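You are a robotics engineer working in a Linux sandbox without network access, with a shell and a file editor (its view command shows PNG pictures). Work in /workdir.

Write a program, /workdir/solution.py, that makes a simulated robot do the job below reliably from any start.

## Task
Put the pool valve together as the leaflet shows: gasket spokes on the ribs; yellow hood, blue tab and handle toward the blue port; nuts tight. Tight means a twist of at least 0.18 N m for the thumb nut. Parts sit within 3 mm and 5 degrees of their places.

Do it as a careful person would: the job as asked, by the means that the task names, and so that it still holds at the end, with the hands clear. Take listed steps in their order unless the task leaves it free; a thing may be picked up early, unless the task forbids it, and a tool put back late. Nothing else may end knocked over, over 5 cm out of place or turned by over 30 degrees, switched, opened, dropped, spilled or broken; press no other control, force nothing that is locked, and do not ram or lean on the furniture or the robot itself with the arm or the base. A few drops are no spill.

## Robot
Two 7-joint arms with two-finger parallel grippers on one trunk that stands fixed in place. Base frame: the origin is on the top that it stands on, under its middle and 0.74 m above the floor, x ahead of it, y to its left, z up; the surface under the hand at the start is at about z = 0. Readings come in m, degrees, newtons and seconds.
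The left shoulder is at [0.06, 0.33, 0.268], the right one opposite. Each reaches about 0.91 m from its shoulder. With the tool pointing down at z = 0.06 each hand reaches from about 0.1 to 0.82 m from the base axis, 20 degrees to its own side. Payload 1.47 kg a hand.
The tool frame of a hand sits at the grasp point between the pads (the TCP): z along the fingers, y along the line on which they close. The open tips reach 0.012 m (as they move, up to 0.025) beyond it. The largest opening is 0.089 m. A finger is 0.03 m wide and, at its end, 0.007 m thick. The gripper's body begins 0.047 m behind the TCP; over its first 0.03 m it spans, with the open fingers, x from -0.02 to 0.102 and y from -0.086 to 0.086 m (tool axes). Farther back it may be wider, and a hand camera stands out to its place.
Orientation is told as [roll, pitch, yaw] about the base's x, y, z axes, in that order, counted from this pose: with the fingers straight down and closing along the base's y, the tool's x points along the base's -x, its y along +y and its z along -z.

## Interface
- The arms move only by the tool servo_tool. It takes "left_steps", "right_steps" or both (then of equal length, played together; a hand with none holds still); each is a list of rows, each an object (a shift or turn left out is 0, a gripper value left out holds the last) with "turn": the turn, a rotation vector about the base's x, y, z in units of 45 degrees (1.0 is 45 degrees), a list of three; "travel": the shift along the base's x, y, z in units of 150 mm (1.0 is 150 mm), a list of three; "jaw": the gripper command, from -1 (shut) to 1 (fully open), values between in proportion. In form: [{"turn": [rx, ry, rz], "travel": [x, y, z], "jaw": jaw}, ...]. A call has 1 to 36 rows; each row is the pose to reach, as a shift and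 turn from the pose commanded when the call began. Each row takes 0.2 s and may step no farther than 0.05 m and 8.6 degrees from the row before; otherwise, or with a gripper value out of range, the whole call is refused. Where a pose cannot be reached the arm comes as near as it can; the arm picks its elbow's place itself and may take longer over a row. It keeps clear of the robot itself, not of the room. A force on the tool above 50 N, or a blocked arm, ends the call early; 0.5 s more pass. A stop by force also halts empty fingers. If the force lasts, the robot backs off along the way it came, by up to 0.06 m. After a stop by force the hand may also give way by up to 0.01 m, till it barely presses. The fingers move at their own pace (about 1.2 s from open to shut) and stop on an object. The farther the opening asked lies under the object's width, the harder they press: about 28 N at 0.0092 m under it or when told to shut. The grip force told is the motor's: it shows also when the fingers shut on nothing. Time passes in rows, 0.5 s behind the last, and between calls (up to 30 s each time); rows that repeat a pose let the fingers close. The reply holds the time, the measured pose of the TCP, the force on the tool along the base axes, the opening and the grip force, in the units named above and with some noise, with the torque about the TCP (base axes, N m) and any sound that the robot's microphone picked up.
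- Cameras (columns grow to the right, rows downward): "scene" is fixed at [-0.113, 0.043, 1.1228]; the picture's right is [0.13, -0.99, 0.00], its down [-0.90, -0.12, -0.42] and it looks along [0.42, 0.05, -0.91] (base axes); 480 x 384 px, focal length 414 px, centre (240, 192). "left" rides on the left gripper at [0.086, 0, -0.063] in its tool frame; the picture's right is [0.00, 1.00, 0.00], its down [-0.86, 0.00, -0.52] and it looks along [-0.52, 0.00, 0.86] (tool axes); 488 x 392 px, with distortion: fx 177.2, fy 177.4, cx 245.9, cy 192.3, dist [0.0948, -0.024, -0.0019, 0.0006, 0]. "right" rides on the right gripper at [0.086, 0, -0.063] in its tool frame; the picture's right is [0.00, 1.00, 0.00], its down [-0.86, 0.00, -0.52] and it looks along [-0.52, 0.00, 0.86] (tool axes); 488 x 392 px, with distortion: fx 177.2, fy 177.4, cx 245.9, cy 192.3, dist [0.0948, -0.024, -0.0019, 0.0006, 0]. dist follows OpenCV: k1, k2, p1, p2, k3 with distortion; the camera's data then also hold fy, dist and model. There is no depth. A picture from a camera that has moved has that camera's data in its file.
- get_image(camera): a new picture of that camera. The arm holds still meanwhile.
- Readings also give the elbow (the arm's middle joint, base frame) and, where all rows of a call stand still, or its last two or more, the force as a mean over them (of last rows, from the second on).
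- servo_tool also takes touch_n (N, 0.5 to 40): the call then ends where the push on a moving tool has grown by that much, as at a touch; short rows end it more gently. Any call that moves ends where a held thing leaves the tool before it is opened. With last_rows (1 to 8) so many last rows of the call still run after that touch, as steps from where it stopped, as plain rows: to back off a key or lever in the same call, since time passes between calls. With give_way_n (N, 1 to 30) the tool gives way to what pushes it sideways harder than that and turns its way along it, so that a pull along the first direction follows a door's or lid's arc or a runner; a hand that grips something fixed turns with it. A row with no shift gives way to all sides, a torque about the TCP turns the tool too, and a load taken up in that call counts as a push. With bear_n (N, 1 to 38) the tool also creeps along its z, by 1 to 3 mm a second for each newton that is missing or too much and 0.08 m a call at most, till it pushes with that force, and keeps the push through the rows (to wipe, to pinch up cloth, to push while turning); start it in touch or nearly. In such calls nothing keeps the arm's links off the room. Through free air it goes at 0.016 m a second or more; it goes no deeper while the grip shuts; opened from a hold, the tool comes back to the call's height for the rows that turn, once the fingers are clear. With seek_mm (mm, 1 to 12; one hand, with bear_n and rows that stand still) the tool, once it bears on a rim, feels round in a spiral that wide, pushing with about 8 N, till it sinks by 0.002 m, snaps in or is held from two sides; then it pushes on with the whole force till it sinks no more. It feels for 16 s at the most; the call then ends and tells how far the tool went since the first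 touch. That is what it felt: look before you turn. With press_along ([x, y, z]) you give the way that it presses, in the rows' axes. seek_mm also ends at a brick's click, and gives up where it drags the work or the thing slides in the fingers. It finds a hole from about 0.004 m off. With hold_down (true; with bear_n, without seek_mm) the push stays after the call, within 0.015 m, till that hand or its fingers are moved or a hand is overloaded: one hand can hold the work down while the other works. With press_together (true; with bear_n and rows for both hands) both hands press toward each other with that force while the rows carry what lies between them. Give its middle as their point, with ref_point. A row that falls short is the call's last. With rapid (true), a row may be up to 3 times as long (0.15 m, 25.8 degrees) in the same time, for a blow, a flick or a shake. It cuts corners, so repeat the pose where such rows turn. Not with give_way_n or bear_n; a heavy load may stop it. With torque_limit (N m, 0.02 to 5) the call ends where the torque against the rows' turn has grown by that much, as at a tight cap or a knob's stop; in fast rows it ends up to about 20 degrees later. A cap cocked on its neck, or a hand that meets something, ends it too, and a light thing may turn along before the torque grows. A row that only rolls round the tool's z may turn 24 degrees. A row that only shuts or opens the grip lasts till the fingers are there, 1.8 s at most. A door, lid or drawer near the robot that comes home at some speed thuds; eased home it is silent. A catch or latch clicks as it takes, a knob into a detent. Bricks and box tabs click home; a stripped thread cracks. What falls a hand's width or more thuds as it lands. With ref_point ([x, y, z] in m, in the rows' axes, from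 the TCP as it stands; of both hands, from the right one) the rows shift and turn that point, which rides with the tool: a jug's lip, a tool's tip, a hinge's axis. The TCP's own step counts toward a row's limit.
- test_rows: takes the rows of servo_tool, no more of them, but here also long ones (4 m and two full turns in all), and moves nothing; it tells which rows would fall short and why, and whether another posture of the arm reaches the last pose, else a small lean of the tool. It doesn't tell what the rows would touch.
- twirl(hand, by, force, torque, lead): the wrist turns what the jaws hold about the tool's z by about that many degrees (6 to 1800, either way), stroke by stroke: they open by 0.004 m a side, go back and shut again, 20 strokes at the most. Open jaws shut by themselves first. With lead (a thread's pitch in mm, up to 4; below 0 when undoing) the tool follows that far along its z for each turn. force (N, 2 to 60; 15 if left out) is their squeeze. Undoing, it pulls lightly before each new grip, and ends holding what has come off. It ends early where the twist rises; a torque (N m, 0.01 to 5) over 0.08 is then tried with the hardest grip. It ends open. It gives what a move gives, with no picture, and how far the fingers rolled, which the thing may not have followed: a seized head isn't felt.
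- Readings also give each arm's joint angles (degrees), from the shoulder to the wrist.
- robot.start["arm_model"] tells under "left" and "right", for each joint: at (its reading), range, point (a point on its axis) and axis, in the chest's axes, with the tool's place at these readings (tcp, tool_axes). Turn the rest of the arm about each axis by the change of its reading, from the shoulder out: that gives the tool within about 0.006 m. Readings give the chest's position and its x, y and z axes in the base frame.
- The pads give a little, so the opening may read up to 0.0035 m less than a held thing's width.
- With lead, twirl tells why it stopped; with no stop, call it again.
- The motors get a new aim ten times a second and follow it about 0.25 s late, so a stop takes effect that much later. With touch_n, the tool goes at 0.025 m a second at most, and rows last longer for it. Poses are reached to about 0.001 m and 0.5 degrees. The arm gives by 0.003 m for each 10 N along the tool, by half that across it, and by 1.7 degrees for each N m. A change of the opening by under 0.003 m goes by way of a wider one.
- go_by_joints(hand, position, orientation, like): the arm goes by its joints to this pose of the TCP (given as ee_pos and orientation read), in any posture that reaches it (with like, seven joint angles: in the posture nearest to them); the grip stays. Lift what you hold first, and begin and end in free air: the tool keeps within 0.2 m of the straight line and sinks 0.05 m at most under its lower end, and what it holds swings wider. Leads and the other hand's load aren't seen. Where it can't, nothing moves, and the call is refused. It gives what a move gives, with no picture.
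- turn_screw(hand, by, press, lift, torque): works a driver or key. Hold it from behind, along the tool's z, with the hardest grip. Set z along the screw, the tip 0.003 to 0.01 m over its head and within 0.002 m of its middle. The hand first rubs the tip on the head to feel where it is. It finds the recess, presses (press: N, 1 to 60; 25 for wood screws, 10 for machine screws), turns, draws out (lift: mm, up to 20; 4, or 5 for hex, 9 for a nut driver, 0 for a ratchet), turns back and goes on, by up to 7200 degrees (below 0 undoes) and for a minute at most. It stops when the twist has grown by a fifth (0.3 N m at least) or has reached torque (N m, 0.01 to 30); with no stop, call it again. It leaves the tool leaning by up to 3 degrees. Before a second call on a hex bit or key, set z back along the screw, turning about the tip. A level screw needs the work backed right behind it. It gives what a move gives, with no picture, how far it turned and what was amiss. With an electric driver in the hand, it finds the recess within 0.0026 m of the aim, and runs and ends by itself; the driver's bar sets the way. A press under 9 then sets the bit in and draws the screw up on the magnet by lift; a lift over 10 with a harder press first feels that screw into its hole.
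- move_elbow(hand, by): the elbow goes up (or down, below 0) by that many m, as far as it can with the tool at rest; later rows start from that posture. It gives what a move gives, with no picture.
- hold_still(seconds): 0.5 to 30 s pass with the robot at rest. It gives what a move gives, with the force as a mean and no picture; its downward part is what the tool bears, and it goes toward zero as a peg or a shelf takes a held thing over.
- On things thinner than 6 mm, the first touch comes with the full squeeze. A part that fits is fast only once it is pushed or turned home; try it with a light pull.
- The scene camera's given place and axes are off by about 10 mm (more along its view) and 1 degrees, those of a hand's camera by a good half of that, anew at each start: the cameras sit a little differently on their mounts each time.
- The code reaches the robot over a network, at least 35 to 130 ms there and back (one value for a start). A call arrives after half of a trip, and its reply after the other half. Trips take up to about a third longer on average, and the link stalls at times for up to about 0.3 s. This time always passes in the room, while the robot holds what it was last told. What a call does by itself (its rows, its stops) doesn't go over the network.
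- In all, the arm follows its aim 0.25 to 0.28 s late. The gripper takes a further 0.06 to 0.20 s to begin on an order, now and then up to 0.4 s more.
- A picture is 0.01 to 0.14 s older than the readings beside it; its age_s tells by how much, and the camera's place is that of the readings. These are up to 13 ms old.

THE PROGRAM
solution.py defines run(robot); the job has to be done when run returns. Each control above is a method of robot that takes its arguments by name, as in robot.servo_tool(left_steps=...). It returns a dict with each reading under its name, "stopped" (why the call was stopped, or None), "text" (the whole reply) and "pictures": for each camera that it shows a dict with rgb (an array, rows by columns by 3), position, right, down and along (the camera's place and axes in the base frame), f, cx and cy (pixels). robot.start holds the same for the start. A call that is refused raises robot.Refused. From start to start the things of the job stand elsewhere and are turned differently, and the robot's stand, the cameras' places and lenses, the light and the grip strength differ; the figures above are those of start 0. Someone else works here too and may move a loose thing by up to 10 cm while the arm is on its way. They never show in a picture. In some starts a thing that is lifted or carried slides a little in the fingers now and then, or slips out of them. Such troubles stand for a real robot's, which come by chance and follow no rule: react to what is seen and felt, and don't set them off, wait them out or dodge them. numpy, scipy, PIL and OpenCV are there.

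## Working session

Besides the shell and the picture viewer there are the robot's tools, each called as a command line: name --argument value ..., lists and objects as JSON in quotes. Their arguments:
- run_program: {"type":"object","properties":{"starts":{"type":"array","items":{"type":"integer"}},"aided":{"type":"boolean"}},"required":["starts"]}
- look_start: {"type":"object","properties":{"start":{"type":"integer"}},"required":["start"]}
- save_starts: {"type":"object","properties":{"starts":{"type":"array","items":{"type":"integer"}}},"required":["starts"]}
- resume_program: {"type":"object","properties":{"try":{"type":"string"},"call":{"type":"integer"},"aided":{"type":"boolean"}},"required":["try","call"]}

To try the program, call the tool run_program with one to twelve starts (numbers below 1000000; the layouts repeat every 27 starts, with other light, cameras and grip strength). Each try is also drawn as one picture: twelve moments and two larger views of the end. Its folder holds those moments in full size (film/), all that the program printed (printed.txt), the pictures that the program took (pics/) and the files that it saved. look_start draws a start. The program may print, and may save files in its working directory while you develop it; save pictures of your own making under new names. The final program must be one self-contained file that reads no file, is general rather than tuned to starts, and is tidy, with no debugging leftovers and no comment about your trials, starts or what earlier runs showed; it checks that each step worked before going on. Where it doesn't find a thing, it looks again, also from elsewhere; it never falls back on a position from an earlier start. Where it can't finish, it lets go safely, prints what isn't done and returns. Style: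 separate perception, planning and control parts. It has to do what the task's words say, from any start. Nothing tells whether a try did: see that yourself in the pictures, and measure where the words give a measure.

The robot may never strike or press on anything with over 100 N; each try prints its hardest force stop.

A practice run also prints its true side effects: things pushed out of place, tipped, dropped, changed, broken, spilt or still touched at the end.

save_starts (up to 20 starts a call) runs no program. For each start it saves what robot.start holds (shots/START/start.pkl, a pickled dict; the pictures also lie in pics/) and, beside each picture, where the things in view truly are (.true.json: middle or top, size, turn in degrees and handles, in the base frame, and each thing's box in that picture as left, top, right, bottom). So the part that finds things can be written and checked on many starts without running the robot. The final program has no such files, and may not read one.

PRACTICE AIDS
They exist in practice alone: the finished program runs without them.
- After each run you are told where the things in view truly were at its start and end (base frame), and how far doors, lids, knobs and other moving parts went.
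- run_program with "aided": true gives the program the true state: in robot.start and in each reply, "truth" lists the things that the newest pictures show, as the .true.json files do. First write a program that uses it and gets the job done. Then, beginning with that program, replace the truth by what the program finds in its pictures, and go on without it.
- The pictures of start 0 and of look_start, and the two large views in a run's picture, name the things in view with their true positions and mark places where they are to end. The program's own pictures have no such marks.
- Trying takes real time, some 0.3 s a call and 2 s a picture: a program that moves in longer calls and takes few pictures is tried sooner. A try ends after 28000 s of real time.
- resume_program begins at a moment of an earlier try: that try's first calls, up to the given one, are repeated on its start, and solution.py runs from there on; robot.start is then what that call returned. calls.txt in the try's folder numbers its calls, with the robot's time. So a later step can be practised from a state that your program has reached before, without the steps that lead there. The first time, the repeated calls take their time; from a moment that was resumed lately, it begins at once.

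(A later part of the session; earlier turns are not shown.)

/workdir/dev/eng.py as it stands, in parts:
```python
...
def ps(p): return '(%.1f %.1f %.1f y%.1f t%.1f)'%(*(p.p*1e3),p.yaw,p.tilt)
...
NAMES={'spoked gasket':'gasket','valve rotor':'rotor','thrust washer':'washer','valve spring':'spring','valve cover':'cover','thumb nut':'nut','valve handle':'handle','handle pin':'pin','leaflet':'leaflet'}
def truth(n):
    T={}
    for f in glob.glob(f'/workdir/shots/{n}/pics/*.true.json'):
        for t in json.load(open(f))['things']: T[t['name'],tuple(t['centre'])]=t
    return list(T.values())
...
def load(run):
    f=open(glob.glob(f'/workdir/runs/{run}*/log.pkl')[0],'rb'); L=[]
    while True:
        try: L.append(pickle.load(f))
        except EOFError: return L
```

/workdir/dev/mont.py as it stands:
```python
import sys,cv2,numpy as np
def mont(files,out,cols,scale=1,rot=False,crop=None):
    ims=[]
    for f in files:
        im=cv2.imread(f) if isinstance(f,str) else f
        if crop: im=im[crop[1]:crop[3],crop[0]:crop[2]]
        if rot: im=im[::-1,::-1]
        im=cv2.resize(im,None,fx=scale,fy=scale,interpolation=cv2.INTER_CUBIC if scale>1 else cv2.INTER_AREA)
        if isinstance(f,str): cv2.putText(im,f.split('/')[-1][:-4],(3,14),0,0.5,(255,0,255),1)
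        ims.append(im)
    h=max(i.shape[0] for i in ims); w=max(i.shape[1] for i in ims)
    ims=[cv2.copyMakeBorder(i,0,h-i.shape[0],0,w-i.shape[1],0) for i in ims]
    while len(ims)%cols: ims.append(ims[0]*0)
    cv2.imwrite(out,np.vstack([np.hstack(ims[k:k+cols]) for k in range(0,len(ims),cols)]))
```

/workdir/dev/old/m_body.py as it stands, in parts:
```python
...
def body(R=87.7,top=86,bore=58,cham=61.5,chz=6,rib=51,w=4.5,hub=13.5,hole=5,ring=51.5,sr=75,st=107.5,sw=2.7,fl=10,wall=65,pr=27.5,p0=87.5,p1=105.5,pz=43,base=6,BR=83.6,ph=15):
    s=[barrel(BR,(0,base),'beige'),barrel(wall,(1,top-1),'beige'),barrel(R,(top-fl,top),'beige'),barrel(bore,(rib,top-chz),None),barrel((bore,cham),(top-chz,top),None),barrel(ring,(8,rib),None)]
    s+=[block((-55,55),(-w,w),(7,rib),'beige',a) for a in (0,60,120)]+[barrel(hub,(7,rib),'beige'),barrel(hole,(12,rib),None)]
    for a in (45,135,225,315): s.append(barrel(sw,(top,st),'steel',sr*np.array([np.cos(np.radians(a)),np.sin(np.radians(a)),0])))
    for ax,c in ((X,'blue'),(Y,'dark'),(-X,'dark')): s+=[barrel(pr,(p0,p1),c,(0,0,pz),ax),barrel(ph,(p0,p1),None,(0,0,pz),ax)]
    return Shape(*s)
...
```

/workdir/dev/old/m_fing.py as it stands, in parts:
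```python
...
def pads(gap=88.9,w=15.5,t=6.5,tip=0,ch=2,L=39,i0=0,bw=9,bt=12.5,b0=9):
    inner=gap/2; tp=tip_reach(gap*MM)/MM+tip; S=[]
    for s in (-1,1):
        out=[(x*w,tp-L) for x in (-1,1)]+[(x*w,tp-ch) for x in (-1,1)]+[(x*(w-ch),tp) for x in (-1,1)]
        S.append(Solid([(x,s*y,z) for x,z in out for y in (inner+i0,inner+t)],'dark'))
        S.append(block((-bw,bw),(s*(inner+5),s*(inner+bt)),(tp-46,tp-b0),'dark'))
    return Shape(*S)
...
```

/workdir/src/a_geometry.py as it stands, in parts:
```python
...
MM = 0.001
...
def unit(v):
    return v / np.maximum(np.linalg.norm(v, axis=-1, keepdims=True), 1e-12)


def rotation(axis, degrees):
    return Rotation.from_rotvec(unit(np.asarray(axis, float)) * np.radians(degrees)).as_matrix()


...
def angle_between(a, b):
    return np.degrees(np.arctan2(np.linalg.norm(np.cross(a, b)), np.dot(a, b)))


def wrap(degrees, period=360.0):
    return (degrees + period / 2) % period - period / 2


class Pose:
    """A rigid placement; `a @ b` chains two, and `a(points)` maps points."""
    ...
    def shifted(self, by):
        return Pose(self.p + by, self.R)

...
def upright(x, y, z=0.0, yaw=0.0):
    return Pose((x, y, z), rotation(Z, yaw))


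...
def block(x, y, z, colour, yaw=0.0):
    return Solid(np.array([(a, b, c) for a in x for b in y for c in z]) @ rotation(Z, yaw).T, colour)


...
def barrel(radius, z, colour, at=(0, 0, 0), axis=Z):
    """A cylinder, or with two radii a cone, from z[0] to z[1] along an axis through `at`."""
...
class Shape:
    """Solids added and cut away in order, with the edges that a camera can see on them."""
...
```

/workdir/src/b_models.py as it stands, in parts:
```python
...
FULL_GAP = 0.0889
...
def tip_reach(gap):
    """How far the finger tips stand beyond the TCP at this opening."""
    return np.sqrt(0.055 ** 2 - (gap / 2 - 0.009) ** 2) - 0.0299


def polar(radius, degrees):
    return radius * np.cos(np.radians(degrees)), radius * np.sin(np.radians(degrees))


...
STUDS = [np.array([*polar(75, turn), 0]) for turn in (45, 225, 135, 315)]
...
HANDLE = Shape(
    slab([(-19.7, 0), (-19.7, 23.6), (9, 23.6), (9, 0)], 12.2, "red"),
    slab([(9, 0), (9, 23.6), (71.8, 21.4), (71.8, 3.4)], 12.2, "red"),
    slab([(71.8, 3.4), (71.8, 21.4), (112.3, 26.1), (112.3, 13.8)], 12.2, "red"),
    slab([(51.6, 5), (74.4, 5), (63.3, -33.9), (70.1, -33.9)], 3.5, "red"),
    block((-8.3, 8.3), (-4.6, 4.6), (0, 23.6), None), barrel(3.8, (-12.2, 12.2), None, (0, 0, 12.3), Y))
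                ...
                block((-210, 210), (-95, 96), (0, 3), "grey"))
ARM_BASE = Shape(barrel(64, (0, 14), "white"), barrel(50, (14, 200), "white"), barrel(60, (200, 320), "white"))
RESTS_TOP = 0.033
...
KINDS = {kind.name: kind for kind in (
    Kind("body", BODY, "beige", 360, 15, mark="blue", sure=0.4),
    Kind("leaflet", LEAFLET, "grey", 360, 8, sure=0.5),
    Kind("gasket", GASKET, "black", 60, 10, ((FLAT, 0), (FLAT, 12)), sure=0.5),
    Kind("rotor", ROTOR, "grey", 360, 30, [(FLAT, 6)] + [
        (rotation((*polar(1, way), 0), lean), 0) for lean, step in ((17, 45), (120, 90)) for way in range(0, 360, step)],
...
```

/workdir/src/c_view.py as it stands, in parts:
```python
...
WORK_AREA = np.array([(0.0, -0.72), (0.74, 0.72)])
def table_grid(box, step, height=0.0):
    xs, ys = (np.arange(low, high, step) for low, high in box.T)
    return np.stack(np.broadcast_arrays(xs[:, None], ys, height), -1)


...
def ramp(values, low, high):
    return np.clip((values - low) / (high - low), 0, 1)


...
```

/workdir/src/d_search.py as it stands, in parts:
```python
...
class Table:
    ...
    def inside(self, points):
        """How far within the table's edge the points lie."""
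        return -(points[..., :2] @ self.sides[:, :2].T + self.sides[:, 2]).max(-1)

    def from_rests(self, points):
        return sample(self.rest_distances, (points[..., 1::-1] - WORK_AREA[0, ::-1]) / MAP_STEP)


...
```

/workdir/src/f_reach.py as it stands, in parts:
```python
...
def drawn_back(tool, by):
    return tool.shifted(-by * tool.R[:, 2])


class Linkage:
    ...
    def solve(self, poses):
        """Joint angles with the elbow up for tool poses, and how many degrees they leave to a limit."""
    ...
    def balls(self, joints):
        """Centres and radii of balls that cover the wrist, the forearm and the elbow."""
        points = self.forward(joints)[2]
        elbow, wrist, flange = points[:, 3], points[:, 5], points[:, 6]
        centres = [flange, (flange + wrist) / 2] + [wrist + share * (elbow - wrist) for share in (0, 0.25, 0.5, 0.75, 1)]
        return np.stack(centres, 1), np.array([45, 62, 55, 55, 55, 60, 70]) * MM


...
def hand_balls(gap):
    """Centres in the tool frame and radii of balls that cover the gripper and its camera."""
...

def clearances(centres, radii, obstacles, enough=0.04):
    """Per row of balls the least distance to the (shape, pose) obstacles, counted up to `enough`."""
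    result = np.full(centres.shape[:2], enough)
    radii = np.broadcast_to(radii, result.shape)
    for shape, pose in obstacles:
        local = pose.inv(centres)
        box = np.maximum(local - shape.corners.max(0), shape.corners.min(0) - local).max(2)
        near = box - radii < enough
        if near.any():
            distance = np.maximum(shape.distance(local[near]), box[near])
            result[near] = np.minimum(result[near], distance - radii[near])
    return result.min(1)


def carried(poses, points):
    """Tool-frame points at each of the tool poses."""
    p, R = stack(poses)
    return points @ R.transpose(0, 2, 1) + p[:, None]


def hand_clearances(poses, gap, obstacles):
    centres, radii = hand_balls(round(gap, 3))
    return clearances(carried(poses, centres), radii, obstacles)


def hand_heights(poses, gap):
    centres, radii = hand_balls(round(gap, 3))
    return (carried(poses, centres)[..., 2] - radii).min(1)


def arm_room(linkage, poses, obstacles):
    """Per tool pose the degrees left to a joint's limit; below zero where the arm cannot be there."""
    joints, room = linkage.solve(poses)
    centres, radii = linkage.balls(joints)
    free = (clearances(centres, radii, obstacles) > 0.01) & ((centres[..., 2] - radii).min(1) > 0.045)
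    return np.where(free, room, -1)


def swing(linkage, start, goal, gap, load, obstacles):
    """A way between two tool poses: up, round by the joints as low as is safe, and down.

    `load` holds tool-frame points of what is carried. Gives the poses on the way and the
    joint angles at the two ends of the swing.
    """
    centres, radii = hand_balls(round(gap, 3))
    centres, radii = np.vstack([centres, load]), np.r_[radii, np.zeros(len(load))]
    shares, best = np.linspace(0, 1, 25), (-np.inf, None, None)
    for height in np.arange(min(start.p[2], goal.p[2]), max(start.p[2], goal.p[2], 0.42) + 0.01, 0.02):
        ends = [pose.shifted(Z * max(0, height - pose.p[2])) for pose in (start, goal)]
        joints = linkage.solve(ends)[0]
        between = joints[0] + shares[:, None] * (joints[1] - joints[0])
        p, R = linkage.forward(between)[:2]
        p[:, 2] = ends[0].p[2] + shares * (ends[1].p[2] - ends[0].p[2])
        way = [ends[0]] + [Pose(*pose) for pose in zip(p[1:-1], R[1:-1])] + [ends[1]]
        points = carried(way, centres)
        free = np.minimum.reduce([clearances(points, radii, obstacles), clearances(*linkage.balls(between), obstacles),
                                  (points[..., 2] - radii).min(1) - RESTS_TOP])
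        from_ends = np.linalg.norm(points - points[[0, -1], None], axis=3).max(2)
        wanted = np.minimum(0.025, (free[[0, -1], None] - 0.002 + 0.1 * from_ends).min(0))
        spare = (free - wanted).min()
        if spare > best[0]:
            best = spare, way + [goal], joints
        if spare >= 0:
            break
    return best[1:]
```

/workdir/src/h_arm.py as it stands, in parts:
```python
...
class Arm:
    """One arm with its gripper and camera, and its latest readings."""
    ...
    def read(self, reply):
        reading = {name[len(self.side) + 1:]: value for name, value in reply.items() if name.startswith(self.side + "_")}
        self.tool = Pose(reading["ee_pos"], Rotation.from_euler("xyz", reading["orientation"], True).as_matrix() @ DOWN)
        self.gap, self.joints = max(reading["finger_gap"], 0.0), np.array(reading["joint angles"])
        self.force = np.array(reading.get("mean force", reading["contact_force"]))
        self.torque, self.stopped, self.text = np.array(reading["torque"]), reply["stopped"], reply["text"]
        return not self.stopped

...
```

View /tmp/a.png

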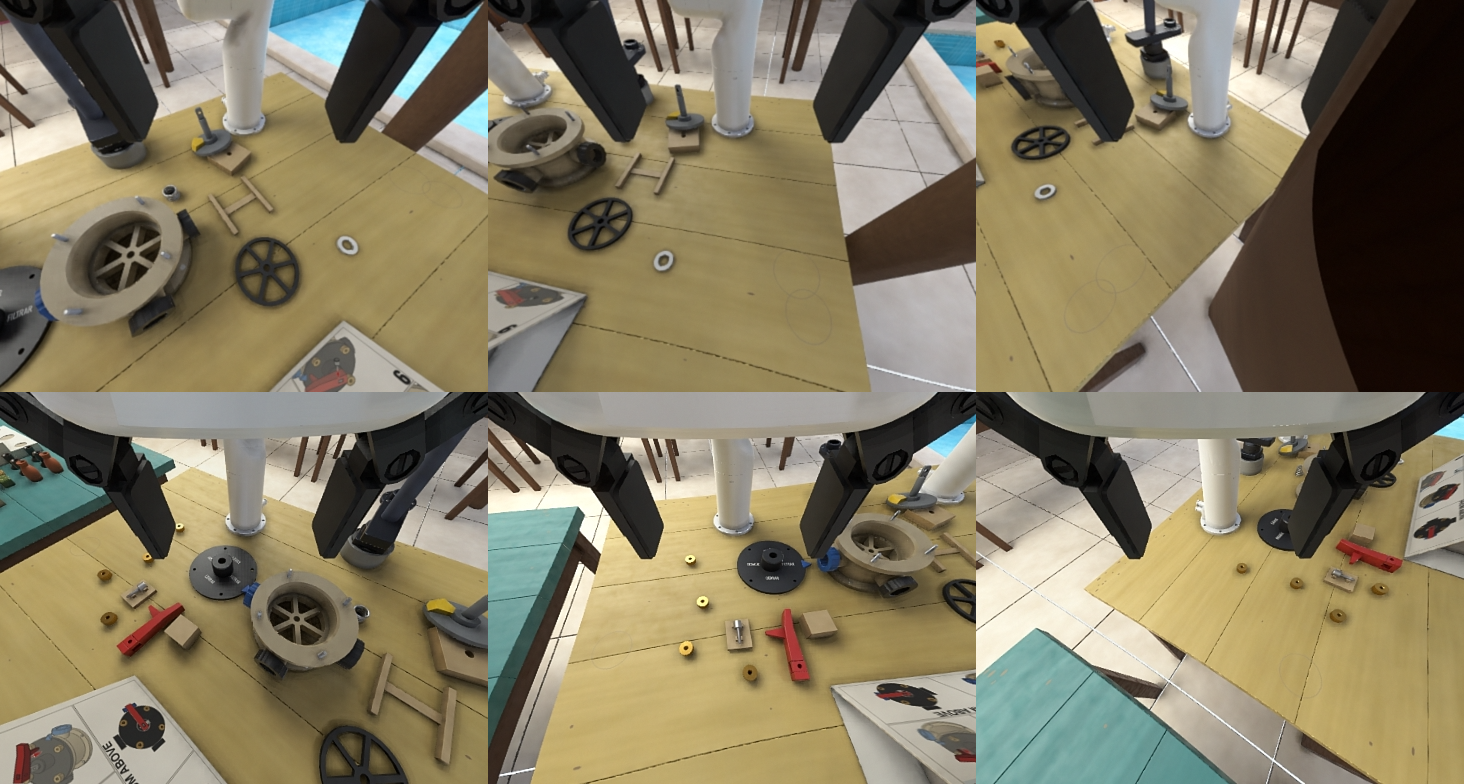

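View /tmp/b.png

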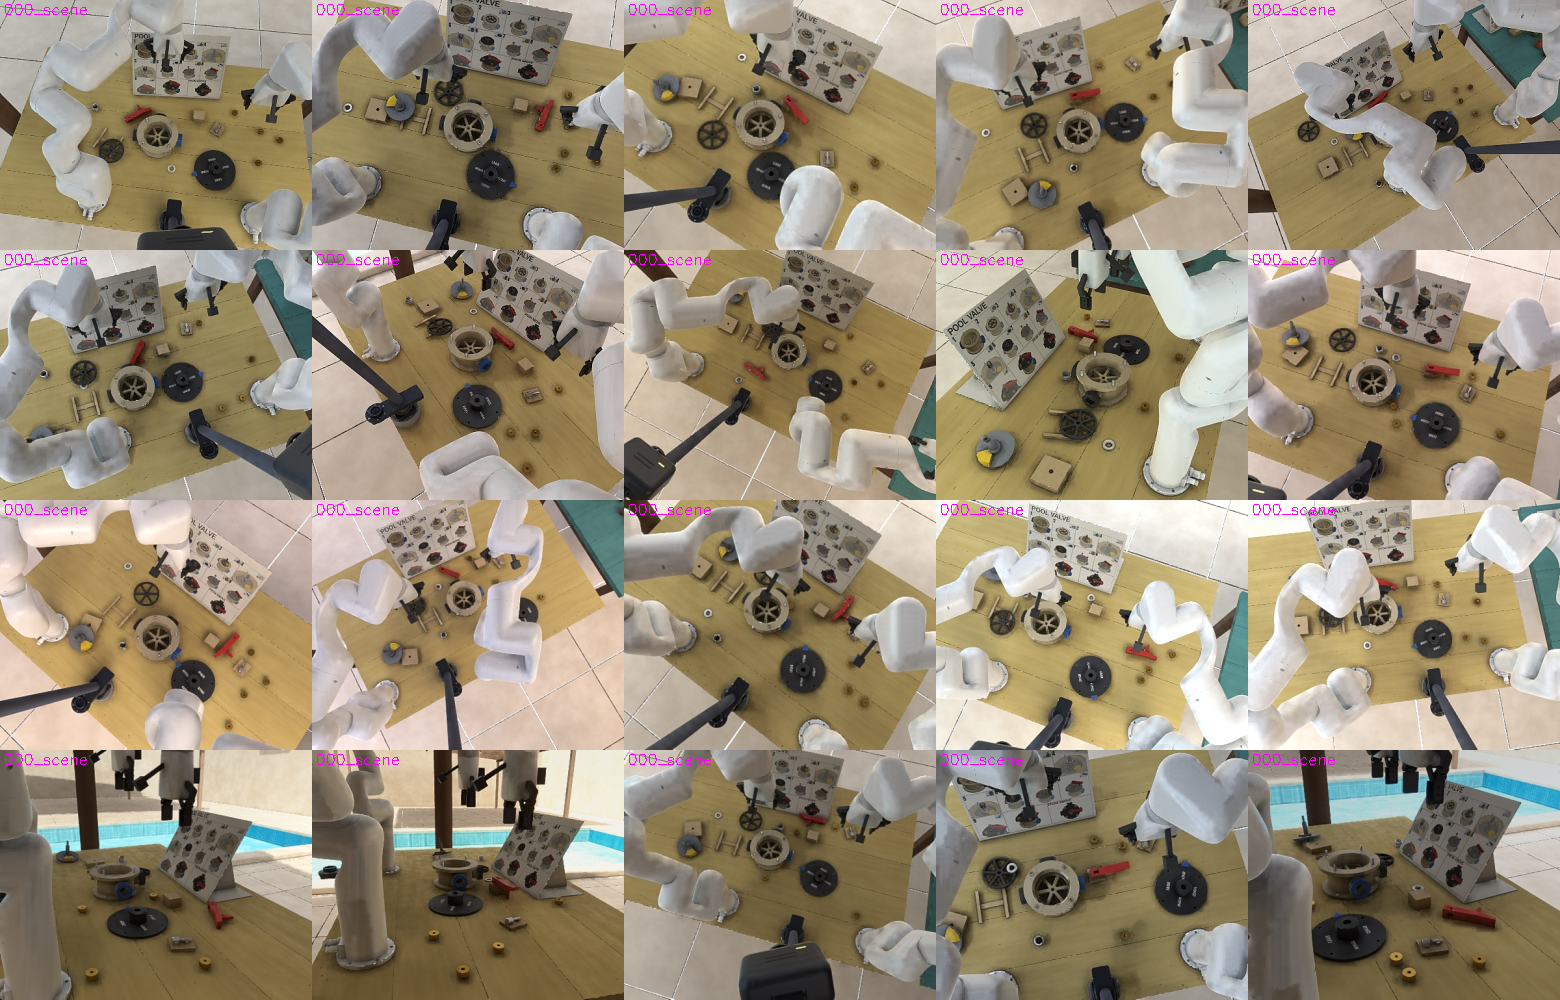

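```bash
cd /workdir/dev; cat > t3.py <<'EOF'
from eng import *
ims=[]
for n in (5,11,18):
    L=load(f'008_start{n}')
    ims+=[r['pictures'][kw['camera']]['rgb'][...,::-1] for nm,kw,r in L if nm=='get_image' and kw['camera']=='left'][:3]
mont([np.ascontiguousarray(i[::-1,::-1]) for i in ims],'/tmp/a.png',3,0.8)
for n in range(27):
    r=pickle.load(open(f'/workdir/shots/{n}/start.pkl','rb'))
    T=truth(n); lf=[t for t in T if t['name']=='leaflet']
    print(n,np.round(r['left_ee_pos'],2),np.round(r['right_ee_pos'],2),[ (t['centre'][:2],t['yaw']) for t in lf][:1], [(t['name'].split()[-1][:3],round(t['tilt'])) for t in T if t['tilt']>2 and 'pin' not in t['name']])
EOF
python3 t3.py
```

```text
0 [0.53 0.08 0.35] [ 0.39 -0.25  0.32] [([0.676, 0.046], -86.0)] [('gas', 7), ('han', 90)]
1 [0.38 0.09 0.39] [ 0.34 -0.31  0.39] [([0.686, -0.05], -90.0)] [('rot', 8), ('han', 90)]
2 [ 0.39 -0.01  0.37] [ 0.09 -0.73  0.31] [([0.613, -0.044], -89.0)] [('rot', 16)]
3 [0.46 0.02 0.38] [ 0.41 -0.48  0.31] [([0.661, -0.061], -96.0)] [('rot', 16)]
4 [0.34 0.42 0.36] [0.39 0.02 0.39] [([0.606, 0.254], -84.0)] [('han', 90)]
5 [0.39 0.25 0.34] [ 0.38 -0.09  0.35] [([0.578, 0.192], -91.0)] [('gas', 3), ('rot', 18), ('han', 90)]
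6 [0.38 0.11 0.35] [ 0.41 -0.27  0.3 ] [([0.667, 0.164], -82.0)] [('gas', 7), ('rot', 16), ('han', 90)]
7 [ 0.39 -0.05  0.29] [ 0.19 -0.71  0.37] [([0.686, -0.101], -90.0)] [('gas', 7), ('rot', 16), ('han', 90)]
8 [0.38 0.1  0.34] [ 0.41 -0.21  0.28] [([0.681, 0.11], -91.0)] [('rot', 16), ('han', 90)]
9 [0.46 0.04 0.34] [ 0.37 -0.28  0.33] [([0.635, 0.067], -90.0)] [('rot', 18)]
10 [0.46 0.02 0.32] [ 0.21 -0.7   0.34] [([0.639, -0.037], -92.0)] [('rot', 17), ('han', 90)]
11 [ 0.32 -0.03  0.38] [ 0.32 -0.42  0.37] [] [('gas', 6), ('rot', 16), ('han', 22)]
12 [0.39 0.05 0.31] [ 0.39 -0.25  0.29] [([0.694, 0.103], -91.0)] [('rot', 16), ('han', 90)]
13 [0.36 0.16 0.34] [ 0.35 -0.17  0.39] [([0.679, 0.2], -90.0)] [('gas', 9), ('rot', 16), ('han', 90)]
14 [0.33 0.22 0.36] [ 0.37 -0.12  0.39] [([0.683, 0.215], -89.0)] [('rot', 16), ('han', 90)]
15 [0.38 0.09 0.37] [ 0.42 -0.19  0.3 ] [([0.685, 0.09], -91.0)] [('gas', 4), ('rot', 16), ('han', 90)]
16 [0.38 0.08 0.31] [ 0.42 -0.3   0.29] [([0.665, 0.108], -85.0)] [('rot', 16)]
17 [0.4  0.24 0.34] [ 0.38 -0.11  0.37] [([0.682, 0.189], -89.0)] [('rot', 16), ('han', 90)]
18 [0.53 0.09 0.36] [ 0.35 -0.18  0.39] [([0.672, 0.117], -89.0)] [('gas', 7), ('rot', 19), ('was', 7)]
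19 [0.38 0.09 0.33] [ 0.35 -0.18  0.34] [([0.631, 0.143], -88.0)] [('rot', 16), ('han', 90)]
20 [0.39 0.25 0.29] [ 0.38 -0.1   0.3 ] [([0.634, 0.227], -88.0)] [('rot', 16), ('han', 90)]
21 [0.37 0.14 0.36] [ 0.38 -0.27  0.35] [([0.61, 0.193], -98.0)] [('rot', 16), ('han', 90)]
22 [0.38 0.08 0.3 ] [ 0.39 -0.24  0.32] [([0.687, 0.099], -91.0)] [('rot', 21), ('han', 90)]
23 [0.46 0.02 0.38] [ 0.41 -0.34  0.31] [([0.687, -0.052], -89.0)] [('rot', 16), ('han', 90)]
24 [0.35 0.17 0.34] [ 0.43 -0.18  0.28] [([0.689, 0.141], -92.0)] [('rot', 16)]
25 [ 0.32 -0.02  0.38] [ 0.09 -0.73  0.37] [([0.661, -0.022], -92.0)] [('rot', 16)]
26 [0.37 0.14 0.34] [ 0.41 -0.21  0.31] [([0.679, 0.1], -90.0)] [('rot', 16), ('han', 90)]
```

View /tmp/a.png

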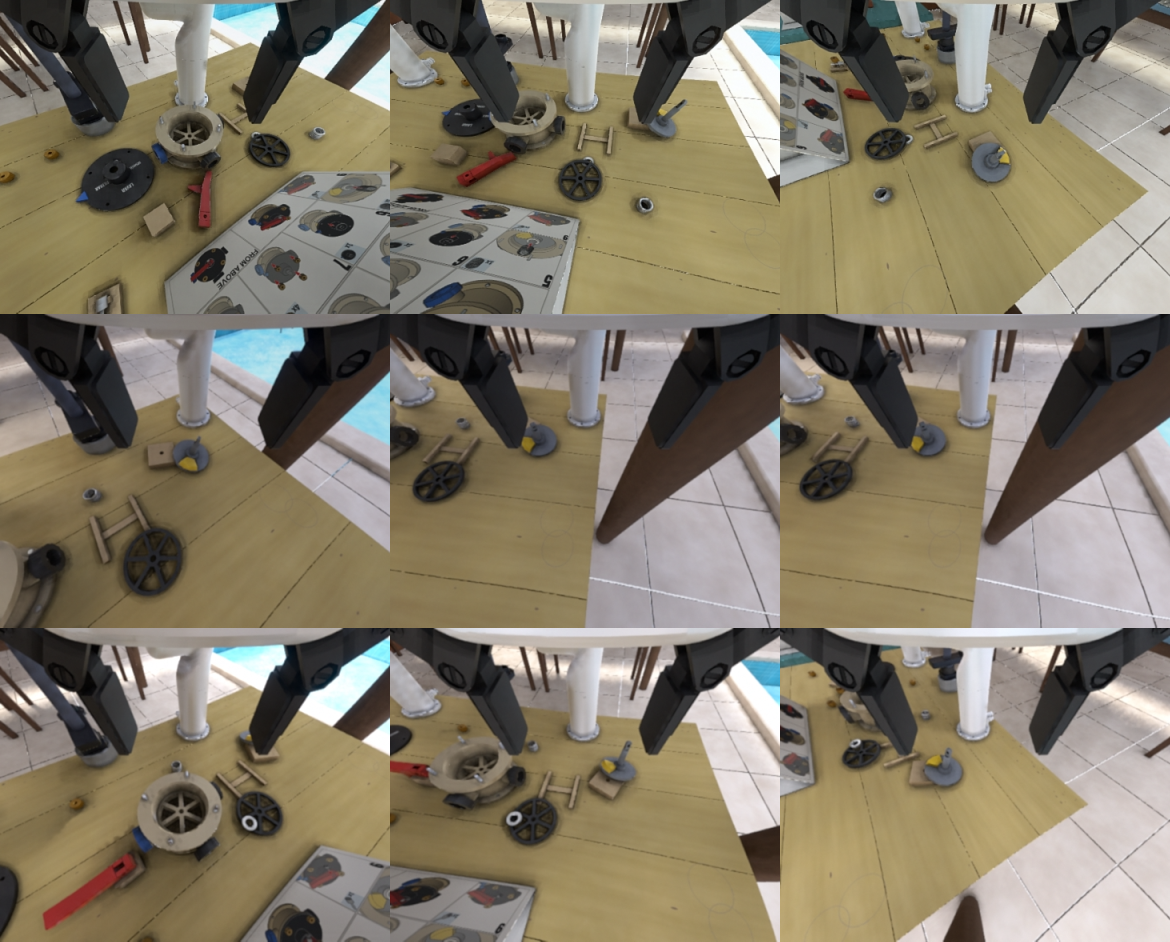

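```bash
cd /workdir/dev; head -8 ../runs/008_start11/printed.txt | cut -c1-330; cat > t3.py <<'EOF'
from eng import *
r=pickle.load(open('/workdir/shots/0/start.pkl','rb'))
print(r['arm_model']['left']['range']); print(np.round(r['arm_model']['left']['point'],3)); print(r['text'][:600])
rows=[]
for n in range(27):
    r=pickle.load(open(f'/workdir/shots/{n}/start.pkl','rb'))
    class R: start=r
    S=[Arm(R,s).linkage.shoulder for s in ('left','right')]
    T={}
    for t in truth(n)+(truth(n+27) if n<13 else []): T[t['name'],tuple(np.round(t['centre'],2))]=t
    for t in T.values():
        d=[np.linalg.norm(np.array(t['centre'][:2])-s[:2]) for s in S]
        if t['name'] in NAMES and min(d)<0.2: rows.append((round(min(d),3),n,NAMES[t['name']],t['centre'],round(max(d),2)))
    if n<6: print(np.round(S,3).tolist(), len(T))
for x in sorted(rows): print(x)
EOF
python3 t3.py
```

```text
   4.4 travel left (387.7 100.6 300.0 y-35.0 t180.0) [0.0009 0.1414] [ 27.8 -15.5   6.2 121.1   1.8  74.4  -1.6] [ 35. -15.  -0. 121.   0.  74.  -0.] None
   5.5   picture 3 left
   8.0 travel left (454.0 399.4 300.0 y10.0 t180.0) [0.01 1.91] [  6.7 -15.6 -13.1 120.7  -3.4  74.5   3.1] [-10. -15.  -0. 121.   0.  74.  -0.] stopped in row 8 (left hand): the arm was blocked; the commanded pose is now the measured one
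   9.0   picture 6 left
  10.2 travel left (260.1 676.4 300.0 y60.0 t180.0) [ 0.35 51.2 ] [  6.3 -15.5 -12.8 120.8  -3.9  74.6   3.8] [-60. -15.  -0. 121.   0.  74.  -0.] stopped in row 3 (left hand): the arm was blocked (forearm on something outside); the commanded pose is now the measured one
  11.2   picture 9 left
  16.2 travel right (387.6 -100.6 300.0 y35.0 t180.0) [0.0012 0.2236] [ 35.3 -15.3  -0.1 120.8  -0.3  74.3   0.3] [ 35. -15.   0. 121.   0.  74.   0.] None
  17.3   picture 13 right
[[-175.0, 175.0], [-116.0, 118.0], [-175.0, 175.0], [-3.0, 181.0], [-175.0, 175.0], [-95.0, 178.0], [-175.0, 175.0]]
[[0.06 0.33 0.  ]
 [0.06 0.33 0.  ]
 [0.12 0.32 0.29]
 [0.16 0.29 0.28]
 [0.46 0.12 0.33]
 [0.46 0.12 0.33]
 [0.53 0.08 0.23]]
clock: 0.0
left_ee_pos: [0.5274, 0.0845, 0.3526]
left_orientation: [0.0, 0.0, 0.0]
left_contact_force: [-0.3, 0.5, 0.1]
left_torque: [0.03, 0.0, 0.02]
left_finger_gap: 0.0888
left_gripper_force: 0.0
left_joint angles: [9.3, 11.1, 21.3, 83.7, -4.0, 86.0, -149.5]
left_elbow: [0.1614, 0.2944, 0.5449]
right_ee_pos: [0.3868, -0.2538, 0.3174]
right_orientation: [0.0, 0.0, 0.0]
right_contact_force: [0.5, -0.7, -0.1]
right_torque: [0.02, 0.0, 0.03]
right_finger_gap: 0.0889
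right_gripper_force: 0.0
right_joint angles: [73.7, -42.8, -42.4, 127.0, -27.3, 87.6, -138.9]
right_elbow: [0.0459, -0.507, 0.5072
[[0.06, 0.33, 0.268], [0.06, -0.33, 0.268]] 15
[[0.06, 0.33, 0.268], [0.06, -0.33, 0.268]] 16
[[0.06, 0.33, 0.268], [0.06, -0.33, 0.268]] 16
[[0.06, 0.33, 0.268], [0.06, -0.33, 0.268]] 16
[[0.06, 0.33, 0.268], [0.06, -0.33, 0.268]] 16
[[0.06, 0.33, 0.268], [0.06, -0.33, 0.268]] 15
(np.float64(0.102), 5, 'nut', [0.074, -0.229, 0.009], np.float64(0.56))
(np.float64(0.105), 4, 'spring', [0.091, 0.43, 0.012], np.float64(0.76))
(np.float64(0.106), 15, 'nut', [0.166, -0.329, 0.009], np.float64(0.67))
(np.float64(0.107), 25, 'nut', [0.158, -0.373, 0.009], np.float64(0.71))
(np.float64(0.125), 14, 'nut', [0.164, -0.261, 0.009], np.float64(0.6))
(np.float64(0.125), 17, 'nut', [0.158, -0.252, 0.009], np.float64(0.59))
(np.float64(0.134), 11, 'nut', [0.19, -0.362, 0.009], np.float64(0.7))
(np.float64(0.138), 10, 'rotor', [0.091, 0.195, 0.052], np.float64(0.53))
(np.float64(0.143), 12, 'washer', [0.201, 0.303, 0.003], np.float64(0.65))
(np.float64(0.151), 12, 'spring', [0.139, 0.201, 0.012], np.float64(0.54))
(np.float64(0.159), 11, 'cover', [0.074, -0.488, 0.021], np.float64(0.82))
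(np.float64(0.16), 25, 'nut', [0.169, -0.447, 0.009], np.float64(0.78))
(np.float64(0.162), 4, 'nut', [0.144, -0.192, 0.009], np.float64(0.53))
(np.float64(0.162), 16, 'nut', [0.218, -0.295, 0.009], np.float64(0.64))
(np.float64(0.162), 21, 'nut', [0.22, -0.303, 0.009], np.float64(0.65))
(np.float64(0.163), 5, 'nut', [0.223, -0.338, 0.009], np.float64(0.69))
(np.float64(0.166), 14, 'washer', [0.214, 0.267, 0.003], np.float64(0.62))
(np.float64(0.167), 22, 'nut', [0.194, -0.23, 0.009], np.float64(0.58))
(np.float64(0.174), 6, 'nut', [0.227, -0.379, 0.009], np.float64(0.73))
(np.float64(0.175), 23, 'handle', [0.098, -0.159, 0.013], np.float64(0.49))
(np.float64(0.177), 8, 'washer', [0.236, 0.308, 0.003], np.float64(0.66))
(np.float64(0.181), 20, 'rotor', [0.227, 0.399, 0.052], np.float64(0.75))
(np.float64(0.186), 24, 'nut', [0.24, -0.282, 0.009], np.float64(0.64))
(np.float64(0.19), 8, 'nut', [0.142, -0.158, 0.009], np.float64(0.5))
(np.float64(0.193), 2, 'rotor', [0.233, 0.416, 0.052], np.float64(0.77))
(np.float64(0.193), 26, 'nut', [0.253, -0.342, 0.009], np.float64(0.7))
(np.float64(0.194), 2, 'nut', [0.201, -0.463, 0.009], np.float64(0.81))
(np.float64(0.194), 20, 'washer', [0.238, 0.253, 0.003], np.float64(0.61))
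(np.float64(0.198), 14, 'nut', [0.191, -0.182, 0.009], np.float64(0.53))
(np.float64(0.199), 5, 'nut', [0.06, -0.131, 0.009], np.float64(0.46))
```

```bash
cd /workdir; python3 - <<'EOF'
import re
p='src/f_reach.py'; s=open(p).read()
s=s.replace('''def clearances(centres''','''class Cloud:
    """An obstacle made of balls."""

    def __init__(self, centres, radii):
        self.centres, self.radii = centres, radii
        self.corners = np.vstack([centres - radii[:, None], centres + radii[:, None]])

    def distance(self, points):
        return (np.linalg.norm(points[:, None] - self.centres, axis=2) - self.radii).min(1)


def arm_cloud(linkage, joints, tool, gap):
    """The room that a hand and its arm take up."""
    (hand, hand_radii), (arm, arm_radii) = hand_balls(round(gap, 3)), linkage.balls(joints[None])
    return Cloud(np.vstack([tool(hand), arm[0]]), np.r_[hand_radii, arm_radii]), Pose()


def clearances(centres''')
s=s.replace('''def arm_room(linkage, poses, obstacles):
    """Per tool pose the degrees left to a joint's limit; below zero where the arm cannot be there."""
    joints, room = linkage.solve(poses)
    centres, radii = linkage.balls(joints)
    free = (clearances(centres, radii, obstacles) > 0.01) & ((centres[..., 2] - radii).min(1) > 0.045)
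    return np.where(free, room, -1)
''','''def strains(linkage, poses, obstacles):
    """Per tool pose a cost that grows toward the arm's limits, and is infinite where the arm cannot be."""
    joints, room = linkage.solve(poses)
    centres, radii = linkage.balls(joints)
    free = np.minimum(clearances(centres, radii, obstacles), (centres[..., 2] - radii).min(1) - RESTS_TOP)
    cost = ramp(room, 45, 5) + ramp(free, 0.04, 0.01) + 0.5 * ramp(joints[:, 3], 70, 30) + 0.001 * np.abs(joints[:, 6])
    return np.where((room > 5) & (free > 0.01), cost, np.inf)
''')
s=s.replace('''def swing(linkage, start, goal, gap, load, obstacles):
    """A way between two tool poses: up, round by the joints as low as is safe, and down.
''','''def swing(linkage, start, goal, gap, load, obstacles, floor):
    """A way between two tool poses: up, round by the joints as low over the floor as is safe, and down.
''')
s=s.replace("(points[..., 2] - radii).min(1) - RESTS_TOP])","(points[..., 2] - radii).min(1) - floor])")
open(p,'w').write(s)
p='src/b_models.py'; s=open(p).read()
s=s.replace('''ARM_BASE = Shape(barrel(64, (0, 14), "white"), barrel(50, (14, 200), "white"), barrel(60, (200, 320), "white"))''',
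'''ARM_BASE = Shape(barrel(69, (0, 16), "white"), barrel(55, (16, 200), "white"), barrel(64, (200, 320), "white"))
WALL = Shape(block((-200, 1000), (0, 300), (0, 900), "white"))''')
open(p,'w').write(s)
EOF
cat > src/g_plan.py <<'EOF'

# ======================================================================================
# Planning: how to hold each part, and where it goes
# ======================================================================================

HOVER = 0.07
AROUND = [(np.array([*polar(1, turn), 0]), np.array([*polar(1, turn + 90), 0])) for turn in range(0, 180, 15)]


class Grip:
    """A way to hold a thing: the tool's pose in the thing's frame, and the width between the pads."""

    def __init__(self, tool, point, width, opening, cost):
        self.tool, self.point, self.width, self.opening, self.cost = tool, point, width, opening, cost


def pinches(point, closing, down, width, play, depth, leans=(0,), rise=15.0, cost=0.0):
    """Grips round a point (mm), with the camera on either side and the tool leaning about the closing line.

    The pads' lowest corner passes the point by `depth`; at the point their edge lies at most `rise` higher.
    """
    grips = []
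    for y in (closing, -closing):
        for lean in leans:
            z = rotation(y, lean) @ down
            x, sine, cosine = np.cross(y, z), np.sin(np.radians(abs(lean))), np.cos(np.radians(lean))
            along = min(15.0, rise / max(sine, 1e-6))
            edge = np.add(point, (depth - along * sine) * down) + (15 - along) * np.sign(lean) * x
            place = edge * MM - tip_reach(width * MM) * z
            grips.append(Grip(Pose(place, np.c_[x, y, z]), np.multiply(point, MM), width * MM, (width + play) * MM,
                              cost + abs(lean) / 30))
    return grips


def round_pinches(height, width, play, depth, leans, rise=15.0, cost=0.0):
    return [grip for _, closing in AROUND
            for grip in pinches((0, 0, height), closing, -Z, width, play, depth, leans, rise, cost)]


def slanted_pinches(height, width):
    """Grips that serve a short cylinder both when it stands and when it lies."""
    return [grip for out, closing in AROUND[::6] for side in (-1, 1) for end in (-1, 1)
            for grip in pinches((0, 0, height), closing, unit(side * out + end * Z), width, 14, 0.5, cost=2.0)]


@lru_cache(maxsize=None)
def grips_for(name):
    few, many = (0, -15, 15), (0, -15, 15, -28, 28)
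    if name == "gasket":
        return [grip for turn in range(0, 360, 60) for grip in pinches(
            (*polar(30, turn), 4), np.array([*polar(1, turn + 90), 0]), -Z, 7.1, 7.5, 2.7, few)]
    if name == "rotor":
        return pinches((0, 0, 79), Y, -Z, 7.6, 24, 9, many) + round_pinches(50, 17.8, 20, 14, (0, -20, 20, -40, 40), cost=1.0)
    if name == "washer":
        return round_pinches(3, 34, 16, 1.8, many, rise=1.8)
    if name == "spring":
        return round_pinches(12, 30, 16, 6, many, rise=5) + slanted_pinches(12, 30)
    if name == "cover":
        return round_pinches(26, 48, 22, 13, many)
    if name == "nut":
        return round_pinches(11.5, 25.2, 16, 7, many, rise=5) + slanted_pinches(11.5, 25.2)
    if name == "handle":
        return [grip for x, cost in ((-4, 0), (32, 0.6)) for grip in pinches((x, 0, 12), Y, -Z, 24.4, 18, 8, many, cost=cost)] + [
            grip for x, z, width, cost in ((33, 12, 21.5, 0), (95, 17, 15.5, 0.6)) for side in (-Y, Y)
            for grip in pinches((x, 0, z), Z, side, width, 18, 8, many, cost=cost)]
    return [grip for down in (X, Y, -X, -Y) for grip in pinches((0, 0, -16), np.cross(Z, down), down, 16, 8, 3)]


class Seat:
    """Where a part belongs on the valve, and the way along which it gets there from `run` m before."""

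    def __init__(self, name, pose, run, way=-Z, drop=0.0):
        self.kind, self.pose, self.run, self.way, self.drop = KINDS[name], pose, run, way, drop

    @property
    def poses(self):
        """All the poses of the part that come to the same."""
        return [self.pose @ upright(0, 0, 0, turn) for turn in range(0, 360, self.kind.period or 15)]

    def miss(self, pose):
        """By how many m and degrees a part at this pose is off the seat."""
        local = self.pose.inv @ pose
        twist = abs(wrap(local.yaw, self.kind.period)) if self.kind.period else 0.0
        return np.linalg.norm(local.p), np.hypot(local.tilt, twist)


def seats_on(body):
    """The leaflet's steps in their order; x of the body points to its blue port."""
    def at(height, place=(0, 0)):
        return body @ Pose(np.array([place[0], place[1], height]) * MM)

    return [Seat("gasket", at(50), 0.044), Seat("rotor", at(58), 0.036), Seat("washer", at(76.3), 0.079, drop=0.004),
            Seat("spring", at(82.3), 0.073), Seat("cover", at(85), 0.07),
            *[Seat("nut", at(93.3, stud), 0.02) for stud in STUDS], Seat("handle", at(125), 0.03),
            Seat("pin", at(137.4, (0, -12.2)) @ Pose(R=rotation(X, -90)), 0.038, way=body.R @ Y)]


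class Planner:
    """Rates one arm's poses among the obstacles; a cost is infinite where something cannot be done."""

    def __init__(self, linkage, obstacles, table):
        self.linkage, self.obstacles, self.table = linkage, obstacles, table

    def costs(self, tools, gap, backs, least=1.5 * MM):
        """Per tool pose the cost of being there and of backing away from it by its vector."""
        tools, backs = np.array(tools), np.broadcast_to(backs, (len(tools), 3))
        line = [[tool.shifted(share * back) for tool, back in zip(tools, backs)] for share in (0, 0.2, 0.5, 1)]
        free = np.min([hand_clearances(poses, gap, self.obstacles) for poses in line], axis=0)
        lean = np.array([180 - tool.tilt for tool in tools])
        costs = np.where((free > least) & (hand_heights(tools, gap) > 0.5 * MM) & (lean < 65),
                         ramp(free, 0.008, least) + lean / 40, np.inf)
        fine = np.flatnonzero(np.isfinite(costs))
        if len(fine):
            ends = [poses[i] for poses in (line[0], line[-1]) for i in fine]
            costs[fine] += strains(self.linkage, ends, self.obstacles).reshape(2, -1).max(0)
        return costs

    def pick_costs(self, pose, grips):
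        costs = np.array([grip.cost for grip in grips])
        for opening in {grip.opening for grip in grips}:
            group = [i for i, grip in enumerate(grips) if grip.opening == opening]
            tools = [pose @ grips[i].tool for i in group]
            costs[group] += self.costs(tools, opening, [-HOVER * tool.R[:, 2] for tool in tools])
            points = carried(tools, hand_balls(round(opening, 3))[0])
            near_rest = ramp(self.table.from_rests(points), 0.012, 0.002) * (points[..., 2] < RESTS_TOP)
            costs[group] += near_rest.sum(1) / 8
        return costs

    def best_placing(self, holds, gap, goals, back):
        """The cost and the best of a thing's goals, when the tool has the pose `holds` in the thing's frame."""
        costs = self.costs([goal @ holds for goal in goals], gap, back)
        return costs.min(), goals[costs.argmin()]

    def best_look(self, poses, gap=FULL_GAP):
        """The first of the poses that is easy to reach, else the easiest, else None."""
        costs = self.costs(poses, gap, 0.02 * Z, least=0.012) - [(180 - pose.tilt) / 40 for pose in poses]
        return poses[(np.maximum(costs, 0.6) + 0.01 * np.arange(len(poses))).argmin()] if np.isfinite(costs.min()) else None


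def best_transfer(planner, pose, grips, goals, back):
    """The cost of the cheapest grip that serves both to pick a thing and to bring it to a goal, and that grip."""
    costs, best = planner.pick_costs(pose, grips), (np.inf, None)
    for i in np.argsort(costs)[:40]:
        if costs[i] < best[0] - 0.3:
            total = costs[i] + planner.best_placing(grips[i].tool, grips[i].opening, goals, back)[0]
            best = min(best, (total, grips[i]), key=lambda option: option[0])
    return best


def grips_agree(first, second):
    """Whether two hands can hold a thing at once with these grips, and each can come and go."""
    for staying, moving in ((first, second), (second, first)):
        centres, radii = hand_balls(round(staying.width + 0.006, 3))
        line = [drawn_back(moving.tool, by) for by in (0, 0.015, 0.04)]
        if hand_clearances(line, moving.opening, [(Cloud(centres, radii), staying.tool)]).min() < 0.005:
            return False
    return angle_between(first.tool.R[:, 2], second.tool.R[:, 2]) > 70


def best_meeting(giver, taker, given, taken, near):
    """The cost and the pose of a thing at which two hands, leaning evenly, can both hold it."""
    down = unit(given.R[:, 2] + taken.R[:, 2])
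    level = Rotation.align_vectors([-Z], [down])[0].as_matrix()
    across = level @ (taken.R[:, 2] - given.R[:, 2])
    square_on = np.degrees(np.arctan2(*(giver.linkage.shoulder - taker.linkage.shoulder)[1::-1]) - np.arctan2(across[1], across[0]))
    poses = [Pose((x, y, z), rotation(Z, square_on + turn) @ level) for x in (0.3, 0.38, 0.46) for y in (-0.12, 0, 0.12)
             for z in (0.12, 0.2) for turn in (0, -25, 25)]
    costs = np.array([np.linalg.norm(pose.p - near) + 4 * pose.p[2] for pose in poses])
    for planner, holds in ((giver, given), (taker, taken)):
        tools = [pose @ holds for pose in poses]
        costs += planner.costs(tools, 0.045, [-HOVER * tool.R[:, 2] for tool in tools], least=0.03)
    costs[clearances(carried(poses, HANDLE.corners), 0.0, giver.obstacles) < 0.02] = np.inf
    return costs.min(), poses[costs.argmin()]


def free_spots(planner, kind, near, count=3):
    """Places on the bare table where a thing may be set down, those near a point first."""
    spots = table_grid(WORK_AREA, 0.02).reshape(-1, 3)
    reach = np.linalg.norm((spots - planner.linkage.shoulder)[:, :2], axis=1)
    rim = (kind.shape.radius + 0.035) * np.array([(*polar(r, turn), 0) for r in (0, 0.5, 1) for turn in range(0, 360, 30)])
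    around = spots[:, None] + rim + 0.005 * Z
    fine = (reach > 0.25) & (reach < 0.55) & (planner.table.inside(spots) > 0.15) & (spots[:, 0] > 0.15)
    fine[fine] = (planner.table.from_rests(around[fine]).min(1) > 0.008) & (clearances(around[fine], 0.0, planner.obstacles) > 0.01)
    return sorted(spots[fine], key=lambda spot: np.linalg.norm(spot - near))[:count]
EOF
python3 - <<'EOF'
import sys; sys.path.append('/workdir/dev')
from eng import *
for n in ('gasket','rotor','washer','spring','cover','nut','handle','pin'):
    G=grips_for(n); sh=KINDS[n].shape
    c=[hand_clearances([g.tool],g.opening,[(sh,Pose())])[0] for g in G]
    print(n,len(G),'self clearance',np.round(np.array([min(c),max(c)])*1e3,1))
    for g in G[:5]:
        pts=g.tool(hand_balls(round(g.width,3))[0][:40]); low=pts[pts[:,2].argmin()]
        if n in('washer','gasket'): print('  ',ps(g.tool),'low corner',low*1e3, round(c[G.index(g)]*1e3,1))
G=grips_for('handle')
for i,a in enumerate(G[20:]):
    if i%5==0: print(a.point*1e3,a.tool.R[:,0],[int(grips_agree(a,b)) for b in G[:20]])
EOF
```

```text
gasket 36 self clearance [0.8 1. ]
   (30.0 0.0 26.1 y180.0 t180.0) low corner [45.   -3.5   1.31] 1.0
   (23.6 0.0 29.2 y180.0 t165.0) low corner [15.51 -3.5   1.3 ] 0.8
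   (36.4 -0.0 29.2 y180.0 t165.0) low corner [44.49 -3.5   1.3 ] 0.8
   (30.0 0.0 26.1 y-0.0 t180.0) low corner [15.    3.5   1.31] 1.0
   (36.4 -0.0 29.2 y-0.0 t165.0) low corner [44.49  3.5   1.3 ] 0.8
rotor 130 self clearance [ 7. 10.]
washer 120 self clearance [7.9 8.1]
   (0.0 0.0 25.7 y180.0 t180.0) low corner [ 15.  -17.    1.2] 8.0
   (1.4 -0.0 28.8 y180.0 t165.0) low corner [ -6.72 -17.     1.2 ] 8.0
   (-1.4 0.0 28.8 y180.0 t165.0) low corner [  6.72 -17.     1.2 ] 8.0
   (-1.7 0.0 29.9 y180.0 t152.0) low corner [ -3.39 -17.     1.2 ] 8.1
   (1.7 -0.0 29.9 y180.0 t152.0) low corner [  3.39 -17.     1.2 ] 8.1
spring 136 self clearance [7. 8.]
cover 120 self clearance [8.6 9.1]
nut 136 self clearance [6.9 7.9]
handle 60 self clearance [3.  8.8]
pin 8 self clearance [4.3 4.3]
[33.  0. 12.] [ 1.  0. -0.] [1, 1, 0, 1, 0, 1, 0, 1, 0, 1, 0, 0, 0, 0, 0, 0, 0, 0, 0, 0]
[33.  0. 12.] [-1.  0.  0.] [1, 1, 0, 1, 0, 1, 0, 1, 0, 1, 0, 0, 0, 0, 0, 0, 0, 0, 0, 0]
[33.  0. 12.] [-1.  0.  0.] [1, 1, 0, 1, 0, 1, 0, 1, 0, 1, 0, 0, 0, 0, 0, 0, 0, 0, 0, 0]
[33.  0. 12.] [1. 0. 0.] [1, 1, 0, 1, 0, 1, 0, 1, 0, 1, 0, 0, 0, 0, 0, 0, 0, 0, 0, 0]
[95.  0. 17.] [ 1.  0. -0.] [1, 1, 1, 1, 1, 1, 1, 1, 0, 1, 1, 1, 1, 1, 1, 1, 1, 1, 1, 1]
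[95.  0. 17.] [-1.  0.  0.] [1, 1, 1, 1, 1, 1, 1, 1, 0, 1, 1, 1, 1, 1, 1, 1, 1, 1, 1, 1]
[95.  0. 17.] [-1.  0.  0.] [1, 1, 1, 1, 1, 1, 1, 1, 0, 1, 1, 1, 1, 1, 1, 1, 1, 1, 1, 1]
[95.  0. 17.] [1. 0. 0.] [1, 1, 1, 1, 1, 1, 1, 1, 0, 1, 1, 1, 1, 1, 1, 1, 1, 1, 1, 1]
```

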